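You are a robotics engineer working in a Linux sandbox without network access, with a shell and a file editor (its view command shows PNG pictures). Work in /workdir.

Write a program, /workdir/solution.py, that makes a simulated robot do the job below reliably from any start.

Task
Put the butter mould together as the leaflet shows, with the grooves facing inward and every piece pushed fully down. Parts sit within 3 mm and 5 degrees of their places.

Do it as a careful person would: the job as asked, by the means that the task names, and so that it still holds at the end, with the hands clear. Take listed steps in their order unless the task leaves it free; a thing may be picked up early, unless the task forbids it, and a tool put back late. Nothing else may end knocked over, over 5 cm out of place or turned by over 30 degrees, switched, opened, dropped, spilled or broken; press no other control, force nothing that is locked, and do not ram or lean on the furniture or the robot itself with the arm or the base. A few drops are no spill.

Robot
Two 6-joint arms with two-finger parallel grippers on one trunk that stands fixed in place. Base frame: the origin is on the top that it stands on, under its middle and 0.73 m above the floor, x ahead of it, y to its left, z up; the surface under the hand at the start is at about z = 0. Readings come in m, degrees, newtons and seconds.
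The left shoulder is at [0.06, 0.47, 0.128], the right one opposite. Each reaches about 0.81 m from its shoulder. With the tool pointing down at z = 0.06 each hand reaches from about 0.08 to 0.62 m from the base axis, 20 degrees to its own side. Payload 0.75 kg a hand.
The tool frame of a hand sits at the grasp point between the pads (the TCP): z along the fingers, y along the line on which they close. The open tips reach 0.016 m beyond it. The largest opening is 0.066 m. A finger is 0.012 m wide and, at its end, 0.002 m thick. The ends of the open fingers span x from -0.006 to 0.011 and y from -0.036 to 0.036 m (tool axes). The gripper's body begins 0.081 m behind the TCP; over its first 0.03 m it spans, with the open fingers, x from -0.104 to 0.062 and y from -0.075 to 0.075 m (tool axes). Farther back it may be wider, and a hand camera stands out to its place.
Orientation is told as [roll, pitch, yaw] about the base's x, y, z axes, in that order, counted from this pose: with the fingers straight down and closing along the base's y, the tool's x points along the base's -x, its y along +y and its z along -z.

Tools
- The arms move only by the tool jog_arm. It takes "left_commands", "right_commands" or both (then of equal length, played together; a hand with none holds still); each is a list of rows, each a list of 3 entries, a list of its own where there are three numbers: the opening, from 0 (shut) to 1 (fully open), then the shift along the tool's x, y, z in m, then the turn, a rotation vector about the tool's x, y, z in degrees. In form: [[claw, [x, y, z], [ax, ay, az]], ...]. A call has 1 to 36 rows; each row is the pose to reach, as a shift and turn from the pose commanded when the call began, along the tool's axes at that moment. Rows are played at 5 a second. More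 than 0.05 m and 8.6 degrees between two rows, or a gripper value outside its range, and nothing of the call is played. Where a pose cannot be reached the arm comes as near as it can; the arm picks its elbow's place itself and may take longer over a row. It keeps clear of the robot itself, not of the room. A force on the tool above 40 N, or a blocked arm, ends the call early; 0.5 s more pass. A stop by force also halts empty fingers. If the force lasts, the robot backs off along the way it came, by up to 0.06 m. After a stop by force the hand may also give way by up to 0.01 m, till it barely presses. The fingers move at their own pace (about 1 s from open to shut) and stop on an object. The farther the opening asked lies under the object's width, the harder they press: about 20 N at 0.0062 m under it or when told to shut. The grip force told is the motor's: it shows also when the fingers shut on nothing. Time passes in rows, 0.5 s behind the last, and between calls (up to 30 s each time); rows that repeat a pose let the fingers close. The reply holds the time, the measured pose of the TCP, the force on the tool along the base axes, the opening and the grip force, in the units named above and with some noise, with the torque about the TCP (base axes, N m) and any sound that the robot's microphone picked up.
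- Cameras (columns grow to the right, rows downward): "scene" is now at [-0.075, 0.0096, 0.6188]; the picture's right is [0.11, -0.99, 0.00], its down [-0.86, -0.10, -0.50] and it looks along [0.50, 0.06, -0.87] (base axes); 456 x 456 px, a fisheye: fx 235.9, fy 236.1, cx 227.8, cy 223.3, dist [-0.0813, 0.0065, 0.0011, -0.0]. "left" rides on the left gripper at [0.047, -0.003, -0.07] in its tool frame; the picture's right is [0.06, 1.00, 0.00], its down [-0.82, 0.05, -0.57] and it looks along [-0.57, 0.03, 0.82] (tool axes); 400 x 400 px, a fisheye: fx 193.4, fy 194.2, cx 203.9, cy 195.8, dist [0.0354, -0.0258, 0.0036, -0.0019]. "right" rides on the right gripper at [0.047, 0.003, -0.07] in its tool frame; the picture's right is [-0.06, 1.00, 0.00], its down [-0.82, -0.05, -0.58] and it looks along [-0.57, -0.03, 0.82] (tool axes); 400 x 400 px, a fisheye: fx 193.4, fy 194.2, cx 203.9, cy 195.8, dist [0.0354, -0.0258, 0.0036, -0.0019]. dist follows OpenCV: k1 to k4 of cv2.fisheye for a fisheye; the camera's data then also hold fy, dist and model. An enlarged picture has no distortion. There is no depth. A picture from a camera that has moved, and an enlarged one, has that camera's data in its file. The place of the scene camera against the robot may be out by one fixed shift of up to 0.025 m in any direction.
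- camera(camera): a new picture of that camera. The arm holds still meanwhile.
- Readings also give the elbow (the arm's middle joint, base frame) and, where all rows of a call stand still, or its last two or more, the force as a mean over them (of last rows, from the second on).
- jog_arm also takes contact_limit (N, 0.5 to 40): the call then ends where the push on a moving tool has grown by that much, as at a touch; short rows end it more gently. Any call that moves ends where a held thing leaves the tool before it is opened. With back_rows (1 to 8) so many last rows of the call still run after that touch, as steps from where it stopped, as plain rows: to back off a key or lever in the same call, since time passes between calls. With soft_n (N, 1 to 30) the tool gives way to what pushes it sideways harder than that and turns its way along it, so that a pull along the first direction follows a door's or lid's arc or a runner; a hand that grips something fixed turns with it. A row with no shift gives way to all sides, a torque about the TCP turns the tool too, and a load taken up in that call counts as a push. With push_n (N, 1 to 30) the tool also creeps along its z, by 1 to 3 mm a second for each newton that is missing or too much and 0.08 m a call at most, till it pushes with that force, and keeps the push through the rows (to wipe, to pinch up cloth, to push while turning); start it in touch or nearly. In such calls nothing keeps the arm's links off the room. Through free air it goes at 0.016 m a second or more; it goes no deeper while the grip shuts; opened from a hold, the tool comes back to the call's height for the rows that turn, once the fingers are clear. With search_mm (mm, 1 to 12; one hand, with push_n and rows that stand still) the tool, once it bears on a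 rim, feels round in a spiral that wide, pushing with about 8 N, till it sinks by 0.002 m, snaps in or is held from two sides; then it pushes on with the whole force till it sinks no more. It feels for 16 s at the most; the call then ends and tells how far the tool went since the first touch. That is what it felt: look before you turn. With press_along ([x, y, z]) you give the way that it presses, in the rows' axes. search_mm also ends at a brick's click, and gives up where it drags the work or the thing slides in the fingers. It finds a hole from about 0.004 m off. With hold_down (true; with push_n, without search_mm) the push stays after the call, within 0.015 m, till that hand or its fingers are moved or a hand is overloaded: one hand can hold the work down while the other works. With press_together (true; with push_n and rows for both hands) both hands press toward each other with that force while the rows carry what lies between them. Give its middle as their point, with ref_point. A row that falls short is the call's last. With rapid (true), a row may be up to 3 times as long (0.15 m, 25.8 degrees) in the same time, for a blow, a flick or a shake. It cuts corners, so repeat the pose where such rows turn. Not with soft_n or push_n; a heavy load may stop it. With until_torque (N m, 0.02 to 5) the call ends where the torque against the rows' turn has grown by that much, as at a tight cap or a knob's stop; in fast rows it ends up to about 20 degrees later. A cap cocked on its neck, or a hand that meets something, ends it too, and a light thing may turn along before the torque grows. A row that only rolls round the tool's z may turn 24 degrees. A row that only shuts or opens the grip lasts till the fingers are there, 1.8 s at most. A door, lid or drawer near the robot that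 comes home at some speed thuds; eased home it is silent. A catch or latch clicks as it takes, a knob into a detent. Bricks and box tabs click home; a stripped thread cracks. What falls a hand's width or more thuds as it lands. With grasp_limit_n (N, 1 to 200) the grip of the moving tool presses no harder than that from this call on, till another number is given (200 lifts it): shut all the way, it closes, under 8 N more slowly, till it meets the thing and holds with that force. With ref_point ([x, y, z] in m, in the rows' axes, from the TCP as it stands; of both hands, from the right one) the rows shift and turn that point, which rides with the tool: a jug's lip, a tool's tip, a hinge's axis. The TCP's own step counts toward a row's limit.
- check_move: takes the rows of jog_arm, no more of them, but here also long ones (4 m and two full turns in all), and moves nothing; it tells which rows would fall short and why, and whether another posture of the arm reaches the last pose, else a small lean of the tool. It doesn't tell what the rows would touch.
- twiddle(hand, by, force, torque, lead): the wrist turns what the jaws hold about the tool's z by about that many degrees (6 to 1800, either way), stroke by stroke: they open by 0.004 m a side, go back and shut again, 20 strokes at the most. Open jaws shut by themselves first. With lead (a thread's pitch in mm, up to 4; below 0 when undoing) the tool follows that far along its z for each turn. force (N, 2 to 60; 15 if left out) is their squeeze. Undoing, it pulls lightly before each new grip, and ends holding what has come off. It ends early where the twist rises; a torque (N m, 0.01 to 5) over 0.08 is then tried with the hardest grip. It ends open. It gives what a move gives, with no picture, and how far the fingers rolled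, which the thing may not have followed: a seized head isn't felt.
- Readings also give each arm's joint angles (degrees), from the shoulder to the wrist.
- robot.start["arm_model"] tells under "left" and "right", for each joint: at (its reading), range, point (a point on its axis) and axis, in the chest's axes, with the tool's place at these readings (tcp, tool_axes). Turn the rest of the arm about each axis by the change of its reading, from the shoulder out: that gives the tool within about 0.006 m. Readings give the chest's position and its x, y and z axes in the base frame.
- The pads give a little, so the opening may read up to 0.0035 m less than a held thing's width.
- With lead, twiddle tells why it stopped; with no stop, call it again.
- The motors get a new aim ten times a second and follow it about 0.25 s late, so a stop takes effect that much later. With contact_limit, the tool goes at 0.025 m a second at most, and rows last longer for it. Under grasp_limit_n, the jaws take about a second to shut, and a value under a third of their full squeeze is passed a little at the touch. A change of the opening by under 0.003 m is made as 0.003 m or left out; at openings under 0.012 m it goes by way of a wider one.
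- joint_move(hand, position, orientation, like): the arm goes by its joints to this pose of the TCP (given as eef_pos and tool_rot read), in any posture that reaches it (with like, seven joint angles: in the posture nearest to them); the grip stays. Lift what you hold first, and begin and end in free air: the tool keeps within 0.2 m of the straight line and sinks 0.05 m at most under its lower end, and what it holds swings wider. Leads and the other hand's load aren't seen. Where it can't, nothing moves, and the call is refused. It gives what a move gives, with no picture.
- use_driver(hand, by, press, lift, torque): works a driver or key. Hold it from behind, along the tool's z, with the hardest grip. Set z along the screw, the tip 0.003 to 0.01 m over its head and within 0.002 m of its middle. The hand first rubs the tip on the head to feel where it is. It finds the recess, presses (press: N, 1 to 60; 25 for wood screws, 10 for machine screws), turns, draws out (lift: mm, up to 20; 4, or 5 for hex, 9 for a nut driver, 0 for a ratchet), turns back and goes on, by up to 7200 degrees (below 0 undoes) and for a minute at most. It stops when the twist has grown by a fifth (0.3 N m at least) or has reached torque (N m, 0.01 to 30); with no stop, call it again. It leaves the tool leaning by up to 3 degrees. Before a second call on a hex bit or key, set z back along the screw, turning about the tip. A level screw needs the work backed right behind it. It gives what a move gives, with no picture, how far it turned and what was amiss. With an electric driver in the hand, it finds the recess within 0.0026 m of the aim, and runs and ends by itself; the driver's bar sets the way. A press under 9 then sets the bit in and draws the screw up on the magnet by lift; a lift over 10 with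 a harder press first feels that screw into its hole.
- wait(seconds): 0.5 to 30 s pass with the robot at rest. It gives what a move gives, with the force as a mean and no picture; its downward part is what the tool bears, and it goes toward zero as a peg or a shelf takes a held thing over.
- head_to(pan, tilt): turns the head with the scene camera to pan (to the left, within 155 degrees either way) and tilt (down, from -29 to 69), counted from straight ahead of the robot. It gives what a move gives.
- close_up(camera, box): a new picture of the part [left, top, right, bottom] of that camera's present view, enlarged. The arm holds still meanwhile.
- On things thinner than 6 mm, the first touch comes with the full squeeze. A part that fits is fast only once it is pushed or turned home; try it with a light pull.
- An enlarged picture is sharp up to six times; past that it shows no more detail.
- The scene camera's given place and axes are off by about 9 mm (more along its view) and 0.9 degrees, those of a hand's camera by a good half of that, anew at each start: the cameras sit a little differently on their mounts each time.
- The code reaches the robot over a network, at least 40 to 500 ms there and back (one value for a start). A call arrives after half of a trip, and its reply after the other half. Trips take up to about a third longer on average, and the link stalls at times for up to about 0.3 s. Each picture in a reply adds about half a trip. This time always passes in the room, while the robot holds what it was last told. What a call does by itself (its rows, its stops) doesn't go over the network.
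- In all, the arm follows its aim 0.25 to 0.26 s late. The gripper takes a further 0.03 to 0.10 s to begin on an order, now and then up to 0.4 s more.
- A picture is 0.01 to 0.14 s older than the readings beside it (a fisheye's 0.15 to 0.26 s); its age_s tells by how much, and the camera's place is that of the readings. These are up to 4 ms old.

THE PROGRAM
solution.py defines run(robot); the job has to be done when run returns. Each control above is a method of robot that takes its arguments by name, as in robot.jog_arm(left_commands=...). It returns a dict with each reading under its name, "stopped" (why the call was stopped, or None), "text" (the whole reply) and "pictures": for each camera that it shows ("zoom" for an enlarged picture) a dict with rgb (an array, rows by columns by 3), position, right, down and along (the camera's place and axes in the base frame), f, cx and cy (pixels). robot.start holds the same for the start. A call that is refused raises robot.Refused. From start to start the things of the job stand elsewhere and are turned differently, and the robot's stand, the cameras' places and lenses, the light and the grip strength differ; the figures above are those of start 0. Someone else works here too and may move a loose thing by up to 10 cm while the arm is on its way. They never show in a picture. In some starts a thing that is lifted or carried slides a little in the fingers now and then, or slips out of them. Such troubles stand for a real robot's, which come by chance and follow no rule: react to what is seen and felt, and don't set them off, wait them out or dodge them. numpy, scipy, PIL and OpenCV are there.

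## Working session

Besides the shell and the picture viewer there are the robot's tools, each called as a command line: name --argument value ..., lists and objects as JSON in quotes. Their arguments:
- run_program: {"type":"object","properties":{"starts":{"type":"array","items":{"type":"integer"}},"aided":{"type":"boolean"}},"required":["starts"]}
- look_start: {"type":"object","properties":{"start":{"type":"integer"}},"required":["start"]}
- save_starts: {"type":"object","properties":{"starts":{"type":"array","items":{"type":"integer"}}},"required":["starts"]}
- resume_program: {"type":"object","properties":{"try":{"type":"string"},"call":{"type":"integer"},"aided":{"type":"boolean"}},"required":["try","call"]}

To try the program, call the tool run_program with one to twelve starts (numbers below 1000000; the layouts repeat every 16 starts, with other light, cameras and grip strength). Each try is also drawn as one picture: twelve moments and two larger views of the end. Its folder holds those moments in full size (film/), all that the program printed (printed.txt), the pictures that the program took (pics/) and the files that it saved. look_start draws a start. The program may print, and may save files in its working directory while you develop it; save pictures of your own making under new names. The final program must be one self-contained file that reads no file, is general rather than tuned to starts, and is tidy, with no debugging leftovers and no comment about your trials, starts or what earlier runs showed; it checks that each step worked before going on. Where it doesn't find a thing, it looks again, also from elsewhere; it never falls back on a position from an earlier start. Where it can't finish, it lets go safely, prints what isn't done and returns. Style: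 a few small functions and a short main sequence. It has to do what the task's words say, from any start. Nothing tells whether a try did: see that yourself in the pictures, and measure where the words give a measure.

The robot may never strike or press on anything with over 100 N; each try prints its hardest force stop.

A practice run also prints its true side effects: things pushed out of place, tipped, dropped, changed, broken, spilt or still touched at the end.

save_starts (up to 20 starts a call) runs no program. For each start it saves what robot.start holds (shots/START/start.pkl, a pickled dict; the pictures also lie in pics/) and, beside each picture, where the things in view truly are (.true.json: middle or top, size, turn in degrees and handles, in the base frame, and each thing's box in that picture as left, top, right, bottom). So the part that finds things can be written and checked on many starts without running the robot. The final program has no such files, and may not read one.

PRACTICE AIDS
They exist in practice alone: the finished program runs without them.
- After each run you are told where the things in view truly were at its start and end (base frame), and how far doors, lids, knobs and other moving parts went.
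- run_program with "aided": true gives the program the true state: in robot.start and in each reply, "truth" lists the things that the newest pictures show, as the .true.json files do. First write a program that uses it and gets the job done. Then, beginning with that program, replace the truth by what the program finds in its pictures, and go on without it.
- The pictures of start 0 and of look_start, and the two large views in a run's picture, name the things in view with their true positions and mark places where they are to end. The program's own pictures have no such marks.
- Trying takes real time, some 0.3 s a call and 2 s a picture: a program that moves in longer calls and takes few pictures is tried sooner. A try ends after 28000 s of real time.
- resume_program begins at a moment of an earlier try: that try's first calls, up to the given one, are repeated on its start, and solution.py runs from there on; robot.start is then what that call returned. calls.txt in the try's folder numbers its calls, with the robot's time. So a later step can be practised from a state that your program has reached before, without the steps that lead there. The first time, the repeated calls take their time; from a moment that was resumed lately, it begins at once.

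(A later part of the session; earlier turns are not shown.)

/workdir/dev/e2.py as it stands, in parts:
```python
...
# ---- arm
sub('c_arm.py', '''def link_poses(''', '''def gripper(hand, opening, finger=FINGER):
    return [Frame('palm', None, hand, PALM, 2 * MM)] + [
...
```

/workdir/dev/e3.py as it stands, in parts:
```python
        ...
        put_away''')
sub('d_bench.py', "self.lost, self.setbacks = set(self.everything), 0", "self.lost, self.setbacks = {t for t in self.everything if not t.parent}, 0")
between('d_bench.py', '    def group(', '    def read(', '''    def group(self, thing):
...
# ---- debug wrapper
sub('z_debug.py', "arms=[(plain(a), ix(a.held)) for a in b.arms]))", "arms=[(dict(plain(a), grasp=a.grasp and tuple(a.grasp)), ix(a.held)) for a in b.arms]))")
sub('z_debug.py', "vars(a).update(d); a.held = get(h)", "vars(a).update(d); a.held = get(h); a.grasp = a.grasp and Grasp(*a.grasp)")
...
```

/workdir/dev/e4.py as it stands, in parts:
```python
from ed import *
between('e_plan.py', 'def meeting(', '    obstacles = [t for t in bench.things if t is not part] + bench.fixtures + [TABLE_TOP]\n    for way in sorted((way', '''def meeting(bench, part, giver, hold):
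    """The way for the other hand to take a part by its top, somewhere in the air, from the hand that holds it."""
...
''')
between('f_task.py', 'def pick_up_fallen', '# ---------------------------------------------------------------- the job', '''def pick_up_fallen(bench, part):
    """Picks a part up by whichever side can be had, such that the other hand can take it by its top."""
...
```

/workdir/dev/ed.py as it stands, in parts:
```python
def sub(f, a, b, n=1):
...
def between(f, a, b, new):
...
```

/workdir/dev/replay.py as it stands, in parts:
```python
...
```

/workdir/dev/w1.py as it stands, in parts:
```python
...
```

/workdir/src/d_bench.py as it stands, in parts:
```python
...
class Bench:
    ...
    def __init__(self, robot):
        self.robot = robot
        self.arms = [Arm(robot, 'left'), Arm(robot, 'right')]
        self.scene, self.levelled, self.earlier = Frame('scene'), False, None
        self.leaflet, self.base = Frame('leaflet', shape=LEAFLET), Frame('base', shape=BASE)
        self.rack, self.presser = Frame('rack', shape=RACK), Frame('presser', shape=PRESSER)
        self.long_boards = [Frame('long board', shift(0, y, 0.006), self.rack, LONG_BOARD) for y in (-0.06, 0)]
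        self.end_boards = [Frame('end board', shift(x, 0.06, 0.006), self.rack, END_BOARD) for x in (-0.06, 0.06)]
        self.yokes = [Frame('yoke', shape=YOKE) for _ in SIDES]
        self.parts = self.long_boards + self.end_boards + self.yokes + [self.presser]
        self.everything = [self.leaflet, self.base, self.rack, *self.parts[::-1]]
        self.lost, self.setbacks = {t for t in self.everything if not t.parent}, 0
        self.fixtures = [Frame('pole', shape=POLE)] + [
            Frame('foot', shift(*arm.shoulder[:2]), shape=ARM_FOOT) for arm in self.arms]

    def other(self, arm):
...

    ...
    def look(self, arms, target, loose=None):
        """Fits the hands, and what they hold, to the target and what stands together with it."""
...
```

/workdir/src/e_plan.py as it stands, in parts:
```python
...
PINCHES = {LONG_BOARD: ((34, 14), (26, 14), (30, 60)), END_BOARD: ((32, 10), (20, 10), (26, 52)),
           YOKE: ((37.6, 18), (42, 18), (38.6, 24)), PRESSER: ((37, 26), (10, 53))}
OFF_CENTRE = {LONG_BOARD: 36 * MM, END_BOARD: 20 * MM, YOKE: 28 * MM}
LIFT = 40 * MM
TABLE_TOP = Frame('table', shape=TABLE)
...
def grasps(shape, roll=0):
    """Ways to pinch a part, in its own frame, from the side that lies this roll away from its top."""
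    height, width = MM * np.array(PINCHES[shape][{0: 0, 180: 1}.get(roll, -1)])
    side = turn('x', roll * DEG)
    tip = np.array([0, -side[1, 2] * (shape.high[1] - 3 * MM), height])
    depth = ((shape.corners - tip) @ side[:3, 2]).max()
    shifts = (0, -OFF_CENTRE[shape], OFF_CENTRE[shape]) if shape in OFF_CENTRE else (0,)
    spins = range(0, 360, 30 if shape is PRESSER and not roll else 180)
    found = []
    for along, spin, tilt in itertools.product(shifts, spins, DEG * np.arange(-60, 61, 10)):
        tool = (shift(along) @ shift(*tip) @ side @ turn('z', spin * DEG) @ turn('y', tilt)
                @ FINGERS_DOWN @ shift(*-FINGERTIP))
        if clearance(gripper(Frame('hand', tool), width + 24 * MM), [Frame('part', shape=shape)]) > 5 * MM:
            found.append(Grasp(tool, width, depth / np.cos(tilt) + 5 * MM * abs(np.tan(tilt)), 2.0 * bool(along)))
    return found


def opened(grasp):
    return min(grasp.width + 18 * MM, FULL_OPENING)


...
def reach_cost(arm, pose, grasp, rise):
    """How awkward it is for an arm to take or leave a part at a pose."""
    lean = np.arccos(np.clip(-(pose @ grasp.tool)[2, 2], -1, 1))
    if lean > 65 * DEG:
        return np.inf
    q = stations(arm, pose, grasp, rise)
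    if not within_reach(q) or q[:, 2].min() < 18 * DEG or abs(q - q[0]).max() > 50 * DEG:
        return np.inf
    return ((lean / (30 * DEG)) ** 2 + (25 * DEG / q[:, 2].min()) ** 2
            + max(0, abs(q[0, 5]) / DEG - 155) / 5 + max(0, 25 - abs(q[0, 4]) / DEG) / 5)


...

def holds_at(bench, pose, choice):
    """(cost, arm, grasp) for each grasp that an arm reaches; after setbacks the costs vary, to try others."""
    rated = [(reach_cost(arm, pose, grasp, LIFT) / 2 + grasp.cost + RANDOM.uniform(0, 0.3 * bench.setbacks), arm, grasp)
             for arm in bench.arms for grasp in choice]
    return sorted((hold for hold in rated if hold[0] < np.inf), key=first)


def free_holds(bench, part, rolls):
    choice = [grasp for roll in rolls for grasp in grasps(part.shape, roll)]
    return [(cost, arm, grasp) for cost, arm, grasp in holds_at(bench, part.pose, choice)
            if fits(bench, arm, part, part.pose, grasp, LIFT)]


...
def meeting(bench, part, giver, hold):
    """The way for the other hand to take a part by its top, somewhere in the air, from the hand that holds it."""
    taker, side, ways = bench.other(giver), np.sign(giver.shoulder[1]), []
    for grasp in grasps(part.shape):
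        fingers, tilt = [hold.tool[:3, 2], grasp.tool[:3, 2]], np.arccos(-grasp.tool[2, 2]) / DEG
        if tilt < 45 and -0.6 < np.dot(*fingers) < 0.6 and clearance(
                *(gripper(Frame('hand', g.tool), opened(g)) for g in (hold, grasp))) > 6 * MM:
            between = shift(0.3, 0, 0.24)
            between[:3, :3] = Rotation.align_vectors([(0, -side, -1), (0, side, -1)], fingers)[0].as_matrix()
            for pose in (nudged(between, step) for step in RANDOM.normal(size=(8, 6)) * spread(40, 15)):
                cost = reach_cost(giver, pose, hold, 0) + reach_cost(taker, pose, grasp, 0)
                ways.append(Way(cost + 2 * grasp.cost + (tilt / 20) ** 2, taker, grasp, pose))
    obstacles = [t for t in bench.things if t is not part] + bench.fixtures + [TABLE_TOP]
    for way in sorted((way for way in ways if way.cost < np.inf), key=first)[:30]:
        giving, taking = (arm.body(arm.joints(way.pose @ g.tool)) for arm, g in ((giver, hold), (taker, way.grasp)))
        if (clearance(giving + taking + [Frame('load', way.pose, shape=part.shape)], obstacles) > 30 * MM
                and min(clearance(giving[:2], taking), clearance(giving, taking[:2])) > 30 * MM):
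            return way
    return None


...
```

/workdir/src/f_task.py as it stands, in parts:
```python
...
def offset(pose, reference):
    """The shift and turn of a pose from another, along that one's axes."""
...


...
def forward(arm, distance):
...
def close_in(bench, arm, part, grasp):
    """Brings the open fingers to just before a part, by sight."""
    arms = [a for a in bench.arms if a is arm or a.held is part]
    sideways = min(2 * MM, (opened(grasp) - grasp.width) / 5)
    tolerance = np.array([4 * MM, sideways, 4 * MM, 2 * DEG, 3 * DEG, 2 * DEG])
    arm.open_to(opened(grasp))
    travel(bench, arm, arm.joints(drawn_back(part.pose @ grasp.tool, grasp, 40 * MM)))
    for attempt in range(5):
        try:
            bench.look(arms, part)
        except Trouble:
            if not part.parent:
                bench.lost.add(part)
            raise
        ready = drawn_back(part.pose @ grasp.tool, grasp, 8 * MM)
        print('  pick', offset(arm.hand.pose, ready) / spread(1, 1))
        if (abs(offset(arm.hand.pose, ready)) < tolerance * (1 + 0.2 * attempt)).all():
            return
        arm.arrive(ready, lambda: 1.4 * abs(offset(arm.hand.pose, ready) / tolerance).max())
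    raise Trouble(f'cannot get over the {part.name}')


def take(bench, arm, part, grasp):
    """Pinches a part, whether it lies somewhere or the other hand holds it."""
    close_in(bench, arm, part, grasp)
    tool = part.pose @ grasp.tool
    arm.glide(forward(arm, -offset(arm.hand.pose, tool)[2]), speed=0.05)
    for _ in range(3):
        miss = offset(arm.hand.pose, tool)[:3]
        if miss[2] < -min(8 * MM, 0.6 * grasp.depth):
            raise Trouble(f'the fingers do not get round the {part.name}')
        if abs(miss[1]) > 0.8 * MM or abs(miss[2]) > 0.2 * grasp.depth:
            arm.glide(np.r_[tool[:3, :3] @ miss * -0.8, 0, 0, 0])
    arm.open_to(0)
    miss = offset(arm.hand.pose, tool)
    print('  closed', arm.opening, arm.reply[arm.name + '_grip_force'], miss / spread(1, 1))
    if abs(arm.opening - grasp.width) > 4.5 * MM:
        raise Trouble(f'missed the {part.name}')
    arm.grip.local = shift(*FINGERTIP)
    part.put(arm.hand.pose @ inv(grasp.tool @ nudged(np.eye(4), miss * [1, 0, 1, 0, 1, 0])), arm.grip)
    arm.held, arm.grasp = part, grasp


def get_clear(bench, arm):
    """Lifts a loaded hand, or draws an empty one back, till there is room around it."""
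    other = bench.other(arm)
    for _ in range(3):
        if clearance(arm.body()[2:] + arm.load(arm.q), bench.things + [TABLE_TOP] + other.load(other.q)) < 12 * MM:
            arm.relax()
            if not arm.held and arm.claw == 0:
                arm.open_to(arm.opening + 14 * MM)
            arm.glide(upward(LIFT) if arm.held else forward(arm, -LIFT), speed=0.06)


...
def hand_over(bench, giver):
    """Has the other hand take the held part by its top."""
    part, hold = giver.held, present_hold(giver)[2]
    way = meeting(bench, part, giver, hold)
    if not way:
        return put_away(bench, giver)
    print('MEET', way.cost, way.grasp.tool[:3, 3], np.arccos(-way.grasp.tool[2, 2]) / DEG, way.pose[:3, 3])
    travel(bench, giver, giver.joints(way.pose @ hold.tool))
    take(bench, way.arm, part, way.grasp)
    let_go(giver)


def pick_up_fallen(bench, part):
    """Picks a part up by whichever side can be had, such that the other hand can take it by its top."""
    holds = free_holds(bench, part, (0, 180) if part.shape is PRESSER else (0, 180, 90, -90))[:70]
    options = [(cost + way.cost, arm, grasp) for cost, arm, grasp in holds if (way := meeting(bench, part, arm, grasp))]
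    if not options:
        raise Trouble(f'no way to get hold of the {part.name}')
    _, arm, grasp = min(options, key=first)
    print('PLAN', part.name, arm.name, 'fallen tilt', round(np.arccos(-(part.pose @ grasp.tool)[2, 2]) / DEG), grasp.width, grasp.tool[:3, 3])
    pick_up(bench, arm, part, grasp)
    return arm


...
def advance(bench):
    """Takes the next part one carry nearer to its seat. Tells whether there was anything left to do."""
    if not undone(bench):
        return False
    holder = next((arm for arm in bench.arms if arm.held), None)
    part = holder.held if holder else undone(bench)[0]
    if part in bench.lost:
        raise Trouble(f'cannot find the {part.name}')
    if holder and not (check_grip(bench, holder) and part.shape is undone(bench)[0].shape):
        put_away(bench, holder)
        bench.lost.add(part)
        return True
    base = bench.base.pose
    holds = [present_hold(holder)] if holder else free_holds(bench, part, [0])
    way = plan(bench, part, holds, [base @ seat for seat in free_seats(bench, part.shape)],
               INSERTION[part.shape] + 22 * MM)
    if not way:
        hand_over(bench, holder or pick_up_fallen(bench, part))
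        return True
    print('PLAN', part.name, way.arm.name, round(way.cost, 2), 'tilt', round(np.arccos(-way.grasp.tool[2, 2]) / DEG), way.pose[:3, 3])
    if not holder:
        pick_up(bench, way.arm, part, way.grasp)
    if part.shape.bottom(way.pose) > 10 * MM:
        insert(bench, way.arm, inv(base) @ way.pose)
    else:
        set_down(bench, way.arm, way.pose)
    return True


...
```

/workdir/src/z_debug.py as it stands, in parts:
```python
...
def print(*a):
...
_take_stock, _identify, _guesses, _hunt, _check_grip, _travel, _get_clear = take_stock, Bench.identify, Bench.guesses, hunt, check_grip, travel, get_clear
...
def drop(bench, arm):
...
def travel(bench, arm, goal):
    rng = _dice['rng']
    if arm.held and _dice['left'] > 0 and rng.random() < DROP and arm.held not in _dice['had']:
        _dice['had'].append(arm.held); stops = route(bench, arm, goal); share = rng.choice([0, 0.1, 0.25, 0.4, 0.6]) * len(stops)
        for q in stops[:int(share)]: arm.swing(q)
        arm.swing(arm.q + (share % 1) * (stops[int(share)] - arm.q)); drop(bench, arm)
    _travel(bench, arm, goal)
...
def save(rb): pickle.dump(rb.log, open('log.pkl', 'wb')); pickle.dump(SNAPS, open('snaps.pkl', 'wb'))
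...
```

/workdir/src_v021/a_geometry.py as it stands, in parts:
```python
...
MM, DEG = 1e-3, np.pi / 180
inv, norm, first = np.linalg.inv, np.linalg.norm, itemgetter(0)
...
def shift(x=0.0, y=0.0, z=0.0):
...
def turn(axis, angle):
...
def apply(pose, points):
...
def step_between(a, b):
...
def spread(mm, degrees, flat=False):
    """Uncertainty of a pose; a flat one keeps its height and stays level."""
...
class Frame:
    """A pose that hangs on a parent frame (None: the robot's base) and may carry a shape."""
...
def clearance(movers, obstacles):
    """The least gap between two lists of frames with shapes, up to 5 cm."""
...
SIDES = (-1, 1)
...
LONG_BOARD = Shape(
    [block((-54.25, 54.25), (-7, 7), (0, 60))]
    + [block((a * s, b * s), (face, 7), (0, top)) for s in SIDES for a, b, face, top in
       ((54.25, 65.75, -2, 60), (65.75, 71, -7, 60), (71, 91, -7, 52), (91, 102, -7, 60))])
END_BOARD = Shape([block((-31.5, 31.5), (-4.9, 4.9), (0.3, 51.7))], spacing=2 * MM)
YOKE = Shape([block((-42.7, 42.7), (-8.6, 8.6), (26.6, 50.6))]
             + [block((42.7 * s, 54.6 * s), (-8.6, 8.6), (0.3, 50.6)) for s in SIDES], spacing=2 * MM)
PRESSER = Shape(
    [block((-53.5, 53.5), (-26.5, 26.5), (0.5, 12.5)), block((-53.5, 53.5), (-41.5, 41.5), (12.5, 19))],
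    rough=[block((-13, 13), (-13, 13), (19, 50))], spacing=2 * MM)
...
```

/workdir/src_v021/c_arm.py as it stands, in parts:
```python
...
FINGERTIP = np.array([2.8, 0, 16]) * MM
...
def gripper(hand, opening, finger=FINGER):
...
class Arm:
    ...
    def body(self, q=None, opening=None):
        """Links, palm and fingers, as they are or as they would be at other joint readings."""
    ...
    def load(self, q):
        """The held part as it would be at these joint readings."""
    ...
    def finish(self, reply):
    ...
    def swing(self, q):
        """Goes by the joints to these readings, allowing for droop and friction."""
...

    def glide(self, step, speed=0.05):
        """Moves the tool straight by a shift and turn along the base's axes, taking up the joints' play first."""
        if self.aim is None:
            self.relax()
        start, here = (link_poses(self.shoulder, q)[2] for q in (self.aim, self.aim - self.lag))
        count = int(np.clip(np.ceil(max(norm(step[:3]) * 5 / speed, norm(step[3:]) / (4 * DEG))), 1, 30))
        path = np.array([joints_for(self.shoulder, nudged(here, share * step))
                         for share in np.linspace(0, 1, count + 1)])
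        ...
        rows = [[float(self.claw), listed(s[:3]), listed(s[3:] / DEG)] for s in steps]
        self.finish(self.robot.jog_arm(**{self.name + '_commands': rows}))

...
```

```bash
cat /tmp/h1.txt | tail -4; cd /workdir/dev && python3 - <<'E'
from ed import *
sub('c_arm.py','def glide(self, step, speed=0.05):','def glide(self, step, speed=0.05, **limits):')
sub('c_arm.py',"self.finish(self.robot.jog_arm(**{self.name + '_commands': rows}))","self.finish(self.robot.jog_arm(**{self.name + '_commands': rows}, **limits))")
sub('f_task.py',"arm.glide(forward(arm, -offset(arm.hand.pose, tool)[2]), speed=0.05)","arm.glide(forward(arm, -offset(arm.hand.pose, tool)[2]), speed=0.025, contact_limit=15)")
sub('f_task.py','''        try:
            bench.look(arms, part)
        except Trouble:
            if not part.parent:
                bench.lost.add(part)
            raise
''','''        bench.look(arms, part)
''')
sub('f_task.py','''    take(bench, arm, part, grasp)
    get_clear(bench, arm)
''','''    try:
        take(bench, arm, part, grasp)
    except Trouble:
        bench.failed.append(part.pose @ grasp.tool)
        if not part.parent:
            bench.lost.add(part)
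        raise
    get_clear(bench, arm)
''')
sub('f_task.py','''    other = bench.other(arm)
    for _ in range(3):
        if clearance(arm.body()[2:] + arm.load(arm.q), bench.things + [TABLE_TOP] + other.load(other.q)) < 12 * MM:
''','''    others = [t for t in bench.everything if t is not arm.held] + [TABLE_TOP]
    for _ in range(3):
        if clearance(arm.body()[2:] + arm.load(arm.q), others) < 12 * MM:
''')
sub('d_bench.py',"self.lost, self.setbacks = {t for t in self.everything if not t.parent}, 0","self.lost, self.setbacks, self.failed = {t for t in self.everything if not t.parent}, 0, []")
between('e_plan.py','def holds_at(','def free_holds(','''def holds_at(bench, pose, choice):
    """(cost, arm, grasp) for each grasp that an arm reaches. Grasps like those that failed cost more."""
    def penalty(grasp):
        return 2 * sum(norm(step_between(pose @ grasp.tool, tool) / spread(15, 20)) < 1 for tool in bench.failed)
    rated = [(reach_cost(arm, pose, grasp, LIFT) / 2 + grasp.cost + penalty(grasp), arm, grasp)
             for arm in bench.arms for grasp in choice]
    return sorted((hold for hold in rated if hold[0] < np.inf), key=first)


''')
sub('f_task.py',"'fallen tilt', round(np.arccos(-(part.pose @ grasp.tool)[2, 2]) / DEG)","'fallen tilt', round(lean_of(part.pose @ grasp.tool) / DEG)")
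sub('f_task.py',"np.arccos(-way.grasp.tool[2, 2]) / DEG, way.pose","lean_of(way.grasp.tool) / DEG, way.pose")
sub('f_task.py',"round(np.arccos(-way.grasp.tool[2, 2]) / DEG)","round(lean_of(way.grasp.tool) / DEG)")
sub('e_plan.py',"lean = np.arccos(np.clip(-(pose @ grasp.tool)[2, 2], -1, 1))","lean = lean_of(pose @ grasp.tool)")
sub('e_plan.py',"np.arccos(-grasp.tool[2, 2]) / DEG","lean_of(grasp.tool) / DEG")
sub('e_plan.py',"def opened(grasp):",'''def lean_of(tool):
    """The angle between the fingers and straight down."""
    return np.arccos(np.clip(-tool[2, 2], -1, 1))


def opened(grasp):''')
sub('z_debug.py','''        for q in stops[:int(share)]: arm.swing(q)
        arm.swing(arm.q + (share % 1) * (stops[int(share)] - arm.q)); drop(bench, arm)''','''        for q in stops[:int(share)]: _travel(bench, arm, q)
        q = arm.q + (share % 1) * (stops[int(share)] - arm.q); arm.swing((arm.q + q) / 2); arm.swing(q); drop(bench, arm)''')
E
cd ..; ./dev/build.sh; cd dev; python3 - <<'E'
from lib import *
for sh,n in ((LONG_BOARD,'L'),(END_BOARD,'E'),(YOKE,'Y'),(PRESSER,'P')):
    for roll in (0,180,90,-90):
        if sh is PRESSER and abs(roll)==90: continue
        g=grasps(sh,roll); side=turn('x',roll*DEG)
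        print(n,roll,len(g),sorted({(int(round(apply(x.tool,FINGERTIP)[0]*1000)),int(round(np.degrees(np.arcsin(x.tool[0,2]))))) for x in g})[::1] if sh is YOKE and roll==90 else '')
E
```

```text
021_start22 | 153 | long board | [277. 287.   2.] | 12s | [280 286   5] [   1    0 -116] 0.39/0.90 | [280 286   5] [   1    0 -116] 0.40/0.91 | [280 287   5] [   1    0 -116] 0.39/0.92
021_start22 | 431 | yoke | [269. -92.  -0.] | 16s | [  34 -111    9] [90  0 -6] 0.53/0.89 | [  34 -111    9] [-90   0 174] 0.53/0.88 | [  34 -111    9] [-90   0 174] 0.53/0.88
021_start22 | 560 | yoke | [ 122. -107.    9.] | 135s | [ 177 -176    9] [ 90   0 -74] 0.62/0.94 | [ 177 -176    9] [ 90   0 -74] 0.62/0.94 | [ 177 -176    9] [-90   0 106] 0.61/0.94
021_start22 | 765 | presser | [385. -86.   0.] | 13s | [ 394 -148    2] [ -3  -1 107] 0.36/0.91 | [ 394 -148    2] [ -3  -1 107] 0.36/0.91 | [ 394 -148    3] [  3   1 -73] 0.36/0.91
1658 ../solution.py
L 0 58 
L 180 58 
L 90 66 
L -90 66 
E 0 78 
E 180 78 
E 90 78 
E -90 78 
Y 0 78 
Y 180 68 
Y 90 34 [(-28, -50), (-28, -40), (-28, -30), (-28, -20), (-28, -10), (0, -30), (0, -20), (0, -10), (0, 0), (0, 10), (0, 20), (0, 30), (28, 10), (28, 20), (28, 30), (28, 40), (28, 50)]
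Y -90 34 
P 0 156 
P 180 0 
```

```bash
cd /workdir/dev && python3 - <<'E'
from ed import *
sub('e_plan.py','''        if clearance(gripper(Frame('hand', tool), width + 24 * MM), [Frame('part', shape=shape)]) > 5 * MM:
''','''        hands = [piece for s in SIDES for piece in gripper(Frame('hand', tool @ shift(5 * MM * s)), width + 12 * MM)]
        if clearance(hands, [Frame('part', shape=shape)]) > 0:
''')
sub('e_plan.py','PRESSER: ((37, 26), (10, 53))','PRESSER: ((37, 26), (9, 53))')
E
python3 - <<'E'
from lib import *
for sh,n in ((LONG_BOARD,'L'),(END_BOARD,'E'),(YOKE,'Y'),(PRESSER,'P')):
    for roll in (0,180,90,-90):
        if sh is PRESSER and abs(roll)==90: continue
        g=grasps(sh,roll); side=turn('x',roll*DEG)
        print(n,roll,len(g),sorted({(int(round(apply(x.tool,FINGERTIP)[0]*1000)),int(round(np.degrees(np.arcsin(x.tool[0,2]))))) for x in g})[::1] if (sh is YOKE and roll==90) or (sh is PRESSER and roll) else '')
E
cat /tmp/h1.txt | tail -3; cat t9.py; cd ..; sed -i 's/^DROP = .*/DROP = 0.35/' src/z_debug.py; ./dev/build.sh; timeout 500 python3 dev/smoke.py 021_start18 150; tail -5 /tmp/smoke/debug.txt
```

```text
L 0 62 
L 180 62 
L 90 68 
L -90 68 
E 0 78 
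E 180 78 
E 90 78 
E -90 78 
Y 0 78 
Y 180 76 
Y 90 34 [(-28, -50), (-28, -40), (-28, -30), (-28, -20), (-28, -10), (0, -30), (0, -20), (0, -10), (0, 0), (0, 10), (0, 20), (0, 30), (28, 10), (28, 20), (28, 30), (28, 40), (28, 50)]
Y -90 34 
P 0 156 
P 180 10 [(0, -20), (0, -10), (0, 0), (0, 10), (0, 20)]
021_start22 | 560 | yoke | [ 122. -107.    9.] | 135s | [ 177 -176    9] [ 90   0 -74] 0.62/0.94 | [ 177 -176    9] [ 90   0 -74] 0.62/0.94 | [ 177 -176    9] [-90   0 106] 0.61/0.94
021_start22 | 765 | presser | [385. -86.   0.] | 13s | [ 394 -148    2] [ -3  -1 107] 0.36/0.91 | [ 394 -148    2] [ -3  -1 107] 0.36/0.91 | [ 394 -148    3] [  3   1 -73] 0.36/0.91
021_start23 | 149 | long board | [407. 289.   0.] | 29s | [381 322  22] [ 90   0 -80] 0.35/0.90 | [381 322  22] [ 90   0 -80] 0.35/0.90 | [381 322  22] [ 90   0 -80] 0.35/0.90
from lib import *
import time, os
def bench_for(s):
    log=survey_log(s); b=Bench(Fake(log))
    for a in b.arms: a.read(log[3][2])
    ps=[log[j][2]['pictures']['zoom'] for j in (9,6,5,7,8,10)]
    b.scene.local=camera_pose(ps[0]); v=mosaic(b.scene,ps); b.overview=lambda: v
    b.survey(); return b
def go(b,arm,q,out):
    t=time.time()
    try: r=route(b,arm,q); out.append('%d'%len(r)+('[%.0fs]'%(time.time()-t) if time.time()-t>3 else ''))
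    except Trouble: out.append('NOWAY')
    arm.q=q; arm.hand.local=arm.tool_at(q)
def parkq(arm): return arm.joints(shift(0.3, np.sign(arm.shoulder[1]) * 0.5, 0.24) @ FINGERS_DOWN)
if __name__=='__main__':
  for s in map(int,sys.argv[1:]):
    b0=Bench(Fake(survey_log(s))); o=[]
    for a in b0.arms: go(b0,a,parkq(a),o)
    t=time.time(); b=bench_for(s); out=['start'+''.join(o),'%.0fs'%(time.time()-t)]; t=time.time()
    for part in b.parts:
        o=[]
        for k in range(3):
            rise=INSERTION[part.shape]+22*MM
            way=plan(b,part,free_holds(b,part,[0]),[b.base.pose@x for x in free_seats(b,part.shape)],rise)
            if not way: o.append('FAIL'); part.put(b.base.pose@free_seats(b,part.shape)[0],b.base); break
            arm,g=way.arm,way.grasp
            o.append('%s%d%s(%.1f)'%(arm.name[0].upper(),round(np.arccos(-g.tool[2,2])/DEG),'o' if g.cost else '',way.cost))
            arm.opening=opened(g); go(b,arm,arm.joints(drawn_back(part.pose@g.tool,g,.04)),o)
            arm.q=arm.joints(shift(z=LIFT)@part.pose@g.tool); arm.hand.local=arm.tool_at(arm.q); arm.opening=g.width
            part.put(shift(z=LIFT)@part.pose,arm.grip); arm.held=part
            go(b,arm,arm.joints(shift(z=rise)@way.pose@g.tool),o); arm.held=None
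            part.put(way.pose,b.base if way.pose[2,3]>.01 else None)
            arm.q=arm.joints(drawn_back(part.pose@g.tool,g,.02)); arm.opening=opened(g); go(b,arm,parkq(arm),o)
            if part.parent: break
        out.append(''.join(o))
    print(s,[x.name for x in b.lost],' '.join(out),'%.0fs'%(time.time()-t),flush=True)
1659 ../solution.py
TROUBLE DROPPED on purpose at [139. 216.  54.]
real 39 s, cpu 51 s, calls 128
replayed to 149
  closed 0.0134 21.4 [ 0.36 -0.82  0.91 -0.46  0.23 -0.2 ]
  lifted 0.9795918367346939 [-1.32  0.37 -0.39 -0.43 -0.11 -0.36]
TROUBLE DROPPED on purpose at [139. 216.  54.]
stock 127
real 39 s, cpu 51 s, calls 128
```

```bash
tail -3 /tmp/h1.txt; pgrep -af w1.py
```

```text
021_start23 | 149 | long board | [407. 289.   0.] | 29s | [381 322  22] [ 90   0 -80] 0.35/0.90 | [381 322  22] [ 90   0 -80] 0.35/0.90 | [381 322  22] [ 90   0 -80] 0.35/0.90
021_start23 | 357 | end board | [427. 470.   2.] | 17s | [404 437   7] [ 22   0 -79] 0.33/0.91 | [383 432  56] [157   0 102] 0.32/0.90 | [383 432  57] [-157    0  -78] 0.32/0.91
021_start23 | 382 | end board | [391.  81.  54.] | 22s | [372 425  41] [89 48 15] 0.37/0.74 | [404 437   8] [ 23   0 -78] 0.33/0.90 | [404 437   8] [ 23   0 -78] 0.33/0.91
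```

run_program --starts '[23,16,19,20,21,24,17,25]'

```text
start 23: the program ran to its end; ended at 1741 s after 988 calls; force stops 0; side effects: none; picture: runs/022_start23/film.png
truly, at the start (base frame, m): mould base middle [0.414, 0.084, 0.017], turned -82.0 degrees; long mould board middle [0.356, 0.374, 0.036], turned -78.0 degrees; end board middle [0.426, 0.327, 0.032], turned -78.0 degrees; mould yoke middle [0.263, -0.013, 0.026], turned 176.0 degrees; long mould board middle [0.297, 0.362, 0.036], turned -78.0 degrees; end board middle [0.402, 0.445, 0.032], turned -78.0 degrees; mould yoke middle [0.18, 0.062, 0.026], turned -173.0 degrees; butter presser middle [0.458, -0.208, 0.025], turned -180.0 degrees; draining rack middle [0.356, 0.374, 0.008], turned -78.0 degrees
truly, at the end (base frame, m): mould base middle [0.414, 0.084, 0.017], turned -82.0 degrees; long mould board middle [0.448, 0.088, 0.05], turned -82.0 degrees; end board middle [0.423, 0.024, 0.054], turned 8.0 degrees; mould yoke middle [0.426, 0.003, 0.071], turned 98.0 degrees; long mould board middle [0.38, 0.078, 0.05], turned 98.0 degrees; end board middle [0.406, 0.143, 0.054], turned 8.0 degrees; mould yoke middle [0.403, 0.163, 0.071], turned -82.0 degrees; butter presser middle [0.395, 0.044, 0.107], turned -162.0 degrees; draining rack middle [0.354, 0.374, 0.008], turned -79.0 degrees
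TROUBLE DROPPED on purpose at [248. 309. 151.]
TROUBLE left arm refused to move: it found no way there; nothing mov
TROUBLE DROPPED on purpose at [431. 386. 235.]
TROUBLE DROPPED on purpose at [228.  64. 137.]
TROUBLE right arm refused to move: it found no way there; nothing mo
TROUBLE the fingers do not get round the yoke
TROUBLE DROPPED on purpose at [407.  -6. 186.]
TROUBLE missed the end board
TROUBLE the end board is not where it was expected
TROUBLE missed the end board
TROUBLE missed the end board
TROUBLE cannot find the end board
TROUBLE missed the end board
TROUBLE missed the end board
Giving up: too many setbacks
UNDONE ['end board', 'presser']
real 3843 s, cpu 2280 s, calls 989

start 16: the program ran to its end; ended at 1050 s after 760 calls; force stops 0; side effects: none; picture: runs/022_start16/film.png
truly, at the start (base frame, m): mould base middle [0.247, 0.038, 0.017], turned -171.0 degrees; long mould board middle [0.251, 0.33, 0.036], turned -110.0 degrees; end board middle [0.286, 0.253, 0.032], turned -110.0 degrees; mould yoke middle [0.473, -0.059, 0.026], turned 139.0 degrees; long mould board middle [0.194, 0.35, 0.036], turned -110.0 degrees; end board middle [0.328, 0.365, 0.032], turned -110.0 degrees; mould yoke middle [0.118, -0.127, 0.026], turned -17.0 degrees; butter presser middle [0.396, -0.207, 0.025], turned 45.0 degrees; draining rack middle [0.251, 0.33, 0.008], turned -110.0 degrees; leaflet middle [0.649, 0.13, 0.133], turned -92.0 degrees
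truly, at the end (base frame, m): mould base middle [0.247, 0.038, 0.017], turned -171.0 degrees; long mould board middle [0.253, 0.004, 0.05], turned -172.0 degrees; end board middle [0.306, 0.047, 0.054], turned 99.0 degrees; mould yoke middle [0.167, 0.027, 0.071], turned -171.0 degrees; long mould board middle [0.242, 0.072, 0.05], turned 8.0 degrees; end board middle [0.187, 0.03, 0.054], turned -81.0 degrees; mould yoke middle [0.327, 0.05, 0.071], turned 9.0 degrees; butter presser middle [0.247, 0.038, 0.093], turned 8.0 degrees; draining rack middle [0.25, 0.33, 0.008], turned -110.0 degrees
TROUBLE DROPPED on purpose at [193. 340.  96.]
TROUBLE DROPPED on purpose at [367. 320. 142.]
TROUBLE DROPPED on purpose at [281. 205. 151.]
TROUBLE DROPPED on purpose at [ 110. -131.   90.]
TROUBLE left arm stopped: stopped in row 5 (left hand): the force on
UNDONE []
real 1418 s, cpu 318 s, calls 761

start 19: the program ran to its end; ended at 705 s after 591 calls; force stops 0; side effects: none; picture: runs/022_start19/film.png
truly, at the start (base frame, m): mould base middle [0.333, 0.048, 0.017], turned -115.0 degrees; long mould board middle [0.267, 0.38, 0.036], turned -91.0 degrees; end board middle [0.326, 0.319, 0.032], turned -91.0 degrees; mould yoke middle [0.109, -0.025, 0.026], turned 17.0 degrees; long mould board middle [0.207, 0.381, 0.036], turned -91.0 degrees; end board middle [0.328, 0.439, 0.032], turned -91.0 degrees; mould yoke middle [0.134, 0.108, 0.026], turned -169.0 degrees; butter presser middle [0.35, -0.269, 0.025], turned 63.0 degrees; draining rack middle [0.267, 0.38, 0.008], turned -91.0 degrees; leaflet middle [0.606, 0.1, 0.133], turned -81.0 degrees
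truly, at the end (base frame, m): mould base middle [0.333, 0.048, 0.017], turned -115.0 degrees; long mould board middle [0.365, 0.033, 0.05], turned -115.0 degrees; end board middle [0.308, -0.007, 0.054], turned -25.0 degrees; mould yoke middle [0.368, 0.121, 0.071], turned -115.0 degrees; long mould board middle [0.302, 0.062, 0.05], turned 65.0 degrees; end board middle [0.359, 0.102, 0.054], turned -25.0 degrees; mould yoke middle [0.299, -0.026, 0.071], turned -115.0 degrees; butter presser middle [0.335, 0.048, 0.093], turned 65.0 degrees; draining rack middle [0.267, 0.38, 0.008], turned -91.0 degrees
TROUBLE DROPPED on purpose at [249. 139. 163.]
TROUBLE DROPPED on purpose at [ 386. -123.  170.]
UNDONE []
real 958 s, cpu 179 s, calls 592

start 20: the program ran to its end; ended at 708 s after 585 calls; force stops 0; side effects: none; picture: runs/022_start20/film.png
truly, at the start (base frame, m): mould base middle [0.265, -0.05, 0.017], turned -90.0 degrees; long mould board middle [0.148, 0.239, 0.036], turned -129.0 degrees; end board middle [0.156, 0.155, 0.032], turned -129.0 degrees; mould yoke middle [0.332, -0.22, 0.026], turned -92.0 degrees; long mould board middle [0.101, 0.277, 0.036], turned -129.0 degrees; end board middle [0.232, 0.248, 0.032], turned -129.0 degrees; mould yoke middle [0.429, -0.198, 0.026], turned -178.0 degrees; butter presser middle [0.423, -0.407, 0.025], turned -116.0 degrees; leaflet middle [0.608, -0.097, 0.133], turned -92.0 degrees; draining rack middle [0.148, 0.239, 0.008], turned -129.0 degrees
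truly, at the end (base frame, m): mould base middle [0.265, -0.05, 0.017], turned -90.0 degrees; long mould board middle [0.299, -0.051, 0.05], turned -90.0 degrees; end board middle [0.265, -0.111, 0.054], turned -179.0 degrees; mould yoke middle [0.265, 0.031, 0.071], turned -90.0 degrees; long mould board middle [0.23, -0.051, 0.05], turned 90.0 degrees; end board middle [0.264, 0.009, 0.054], turned 0.0 degrees; mould yoke middle [0.265, -0.132, 0.071], turned 90.0 degrees; butter presser middle [0.266, -0.051, 0.093], turned 90.0 degrees; draining rack middle [0.147, 0.24, 0.008], turned -129.0 degrees
TROUBLE DROPPED on purpose at [227. 251.  92.]
TROUBLE right arm stopped: stopped in row 5 (right hand): the force 
TROUBLE DROPPED on purpose at [ 319. -201.   89.]
UNDONE []
real 1055 s, cpu 260 s, calls 586

start 21: the program ran to its end; ended at 155 s after 109 calls; force stops 0; side effects: none; picture: runs/022_start21/film.png
truly, at the start (base frame, m): mould base middle [0.198, -0.042, 0.017], turned 94.0 degrees; long mould board middle [0.242, 0.248, 0.036], turned -96.0 degrees; end board middle [0.296, 0.183, 0.032], turned -96.0 degrees; mould yoke middle [0.208, -0.251, 0.026], turned -135.0 degrees; long mould board middle [0.182, 0.254, 0.036], turned -96.0 degrees; end board middle [0.307, 0.302, 0.032], turned -96.0 degrees; mould yoke middle [0.18, -0.353, 0.026], turned 56.0 degrees; butter presser middle [0.345, -0.27, 0.025], turned 128.0 degrees; leaflet middle [0.536, -0.115, 0.133], turned -88.0 degrees; draining rack middle [0.242, 0.248, 0.008], turned -96.0 degrees
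truly, at the end (base frame, m): mould base middle [0.198, -0.042, 0.017], turned 94.0 degrees; long mould board middle [0.242, 0.249, 0.036], turned -96.0 degrees; end board middle [0.296, 0.183, 0.032], turned -96.0 degrees; mould yoke middle [0.208, -0.251, 0.026], turned -135.0 degrees; long mould board middle [0.203, 0.112, 0.024], turned 176.0 degrees; end board middle [0.307, 0.302, 0.032], turned -96.0 degrees; mould yoke middle [0.18, -0.353, 0.026], turned 56.0 degrees; butter presser middle [0.345, -0.27, 0.025], turned 128.0 degrees; draining rack middle [0.242, 0.249, 0.008], turned -95.0 degrees
TROUBLE left arm stopped: stopped (left hand): the held thing left t
TROUBLE no way to get hold of the long board
TROUBLE no way to get hold of the long board
TROUBLE no way to get hold of the long board
TROUBLE no way to get hold of the long board
TROUBLE no way to get hold of the long board
TROUBLE no way to get hold of the long board
TROUBLE no way to get hold of the long board
Giving up: too many setbacks
UNDONE ['long board', 'long board', 'end board', 'end board', 'yoke
real 305 s, cpu 90 s, calls 110

start 24: the program ran to its end; ended at 514 s after 426 calls; force stops 0; side effects: none; picture: runs/022_start24/film.png
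truly, at the start (base frame, m): mould base middle [0.297, -0.034, 0.017], turned -86.0 degrees; long mould board middle [0.241, 0.301, 0.036], turned -104.0 degrees; end board middle [0.284, 0.228, 0.032], turned -104.0 degrees; mould yoke middle [0.187, -0.272, 0.026], turned 74.0 degrees; long mould board middle [0.183, 0.316, 0.036], turned -104.0 degrees; end board middle [0.314, 0.344, 0.032], turned -104.0 degrees; mould yoke middle [0.453, -0.059, 0.026], turned -39.0 degrees; butter presser middle [0.433, -0.242, 0.025], turned 171.0 degrees; draining rack middle [0.241, 0.301, 0.008], turned -104.0 degrees; leaflet middle [0.635, 0.047, 0.133], turned -91.0 degrees
truly, at the end (base frame, m): mould base middle [0.297, -0.034, 0.017], turned -86.0 degrees; long mould board middle [0.331, -0.032, 0.05], turned -86.0 degrees; end board middle [0.3, -0.095, 0.054], turned 3.0 degrees; mould yoke middle [0.187, -0.272, 0.026], turned 74.0 degrees; long mould board middle [0.262, -0.036, 0.05], turned 94.0 degrees; end board middle [0.292, 0.026, 0.054], turned 3.0 degrees; mould yoke middle [0.416, -0.06, 0.009], turned 177.0 degrees; butter presser middle [0.433, -0.242, 0.025], turned 171.0 degrees; draining rack middle [0.24, 0.301, 0.008], turned -104.0 degrees
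TROUBLE DROPPED on purpose at [455. -54.  80.]
TROUBLE no way to get hold of the yoke
TROUBLE no way to get hold of the yoke
TROUBLE no way to get hold of the yoke
TROUBLE no way to get hold of the yoke
TROUBLE no way to get hold of the yoke
TROUBLE no way to get hold of the yoke
TROUBLE no way to get hold of the yoke
Giving up: too many setbacks
UNDONE ['yoke', 'yoke', 'presser']
real 751 s, cpu 172 s, calls 427

start 17: the program ran to its end; ended at 946 s after 569 calls; force stops 0; side effects: none; picture: runs/022_start17/film.png
truly, at the start (base frame, m): mould base middle [0.264, 0.068, 0.017], turned -89.0 degrees; long mould board middle [0.334, 0.364, 0.036], turned -64.0 degrees; end board middle [0.415, 0.337, 0.032], turned -64.0 degrees; mould yoke middle [0.425, -0.076, 0.026], turned 62.0 degrees; long mould board middle [0.28, 0.338, 0.036], turned -64.0 degrees; end board middle [0.362, 0.445, 0.032], turned -64.0 degrees; mould yoke middle [0.19, -0.112, 0.026], turned -92.0 degrees; butter presser middle [0.301, -0.224, 0.025], turned 41.0 degrees; draining rack middle [0.334, 0.364, 0.008], turned -64.0 degrees
truly, at the end (base frame, m): mould base middle [0.264, 0.068, 0.017], turned -89.0 degrees; long mould board middle [0.3, 0.069, 0.05], turned -89.0 degrees; end board middle [0.265, 0.008, 0.054], turned 1.0 degrees; mould yoke middle [0.267, -0.013, 0.071], turned 91.0 degrees; long mould board middle [0.23, 0.067, 0.05], turned 91.0 degrees; end board middle [0.262, 0.129, 0.054], turned 2.0 degrees; mould yoke middle [0.263, 0.15, 0.071], turned 92.0 degrees; butter presser middle [0.266, 0.07, 0.093], turned 91.0 degrees; draining rack middle [0.334, 0.364, 0.008], turned -64.0 degrees
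TROUBLE left arm stopped: stopped in row 5 (left hand): the held thi
TROUBLE DROPPED on purpose at [344. 221. 119.]
TROUBLE DROPPED on purpose at [182. -95.  77.]
TROUBLE DROPPED on purpose at [256.  67. 190.]
UNDONE []
real 1210 s, cpu 258 s, calls 570

start 25: the program ran to its end; ended at 673 s after 566 calls; force stops 0; side effects: none; picture: runs/022_start25/film.png
truly, at the start (base frame, m): mould base middle [0.348, 0.119, 0.017], turned 93.0 degrees; long mould board middle [0.292, 0.414, 0.036], turned -110.0 degrees; end board middle [0.327, 0.337, 0.032], turned -110.0 degrees; mould yoke middle [0.186, -0.062, 0.026], turned -107.0 degrees; long mould board middle [0.235, 0.435, 0.036], turned -110.0 degrees; end board middle [0.369, 0.45, 0.032], turned -110.0 degrees; mould yoke middle [0.26, -0.187, 0.026], turned -159.0 degrees; butter presser middle [0.417, -0.172, 0.025], turned 35.0 degrees; draining rack middle [0.292, 0.414, 0.008], turned -110.0 degrees
truly, at the end (base frame, m): mould base middle [0.348, 0.119, 0.017], turned 93.0 degrees; long mould board middle [0.383, 0.122, 0.05], turned -87.0 degrees; end board middle [0.351, 0.059, 0.054], turned 3.0 degrees; mould yoke middle [0.344, 0.2, 0.071], turned -87.0 degrees; long mould board middle [0.314, 0.118, 0.05], turned 93.0 degrees; end board middle [0.344, 0.179, 0.054], turned -177.0 degrees; mould yoke middle [0.353, 0.039, 0.071], turned 93.0 degrees; butter presser middle [0.348, 0.12, 0.093], turned 93.0 degrees; draining rack middle [0.292, 0.414, 0.008], turned -110.0 degrees
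UNDONE []
real 946 s, cpu 142 s, calls 567
```

```bash
cd /workdir; python3 dev/sum.py 022 21 | cut -c1-330;  python3 dev/sum.py 022 24 | cut -c1-330; ls runs/022_start21/hunt* runs/022_start24/hunt* runs/022_start21/film; python3 - <<'E'
from PIL import Image
import numpy as np,glob
a=[Image.open(sorted(glob.glob(f'/workdir/runs/022_start{s}/hunt*'))[0]) for s in (21,24)]
Image.fromarray(np.vstack([np.array(x) for x in a])).save('/tmp/a.png')
E
```

```text
022_start21 |Ll0 ppL !left arm stopped: stopped (left hand): the held thin! 
   HUNT@55 {66 True [209 132 5] [-51 0 175] bottom -0.8 scene l 460/0.97 | left l 292/1.00 merit 0.92} !no way to get hold of the long board! !no way to get hold of the long board! !no way to get hold of the long board! !no way to get hold of the long board! !no way to get hold of the long board! !no way to get hold of the long 
022_start24 |Ll10 ppLhhsR |Ll10 pp L4/1.0 hhs(3.2 0.2 4.2) hhsR |El0 ppLhhsR |El0(relay) pp L5/0.9 L |Er0 ppLhhsR(0.3 -2.6 -0.0) |Yr10 ppL !DROP [455. -54.  80.]! 
   HUNT@365 {379 False [442 -56 9] [ 90 -0 -93] bottom -0.0 scene y 220/0.90 | right y 329/0.64 merit 0.52} {379 False [393 -53 70] [ -96 41 -180] bottom 24.4 scene y 189/0.21 | right y 134/0.86 merit -0.03} {383 True [442 -56 9] [ 90 -0 -93] bottom -0.0 scene y 218/0.89 | left y 276/0.87 merit 0.83} !no way to get hold of the y
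runs/022_start21/hunt_066.jpg
runs/022_start24/hunt_379.jpg
runs/022_start24/hunt_383.jpg

runs/022_start21/film:
00_0s.png
01_8s.png
02_23s.png
03_35s.png
04_49s.png
05_59s.png
06_65s.png
07_77s.png
08_115s.png
09_132s.png
10_147s.png
11_155s.png
```

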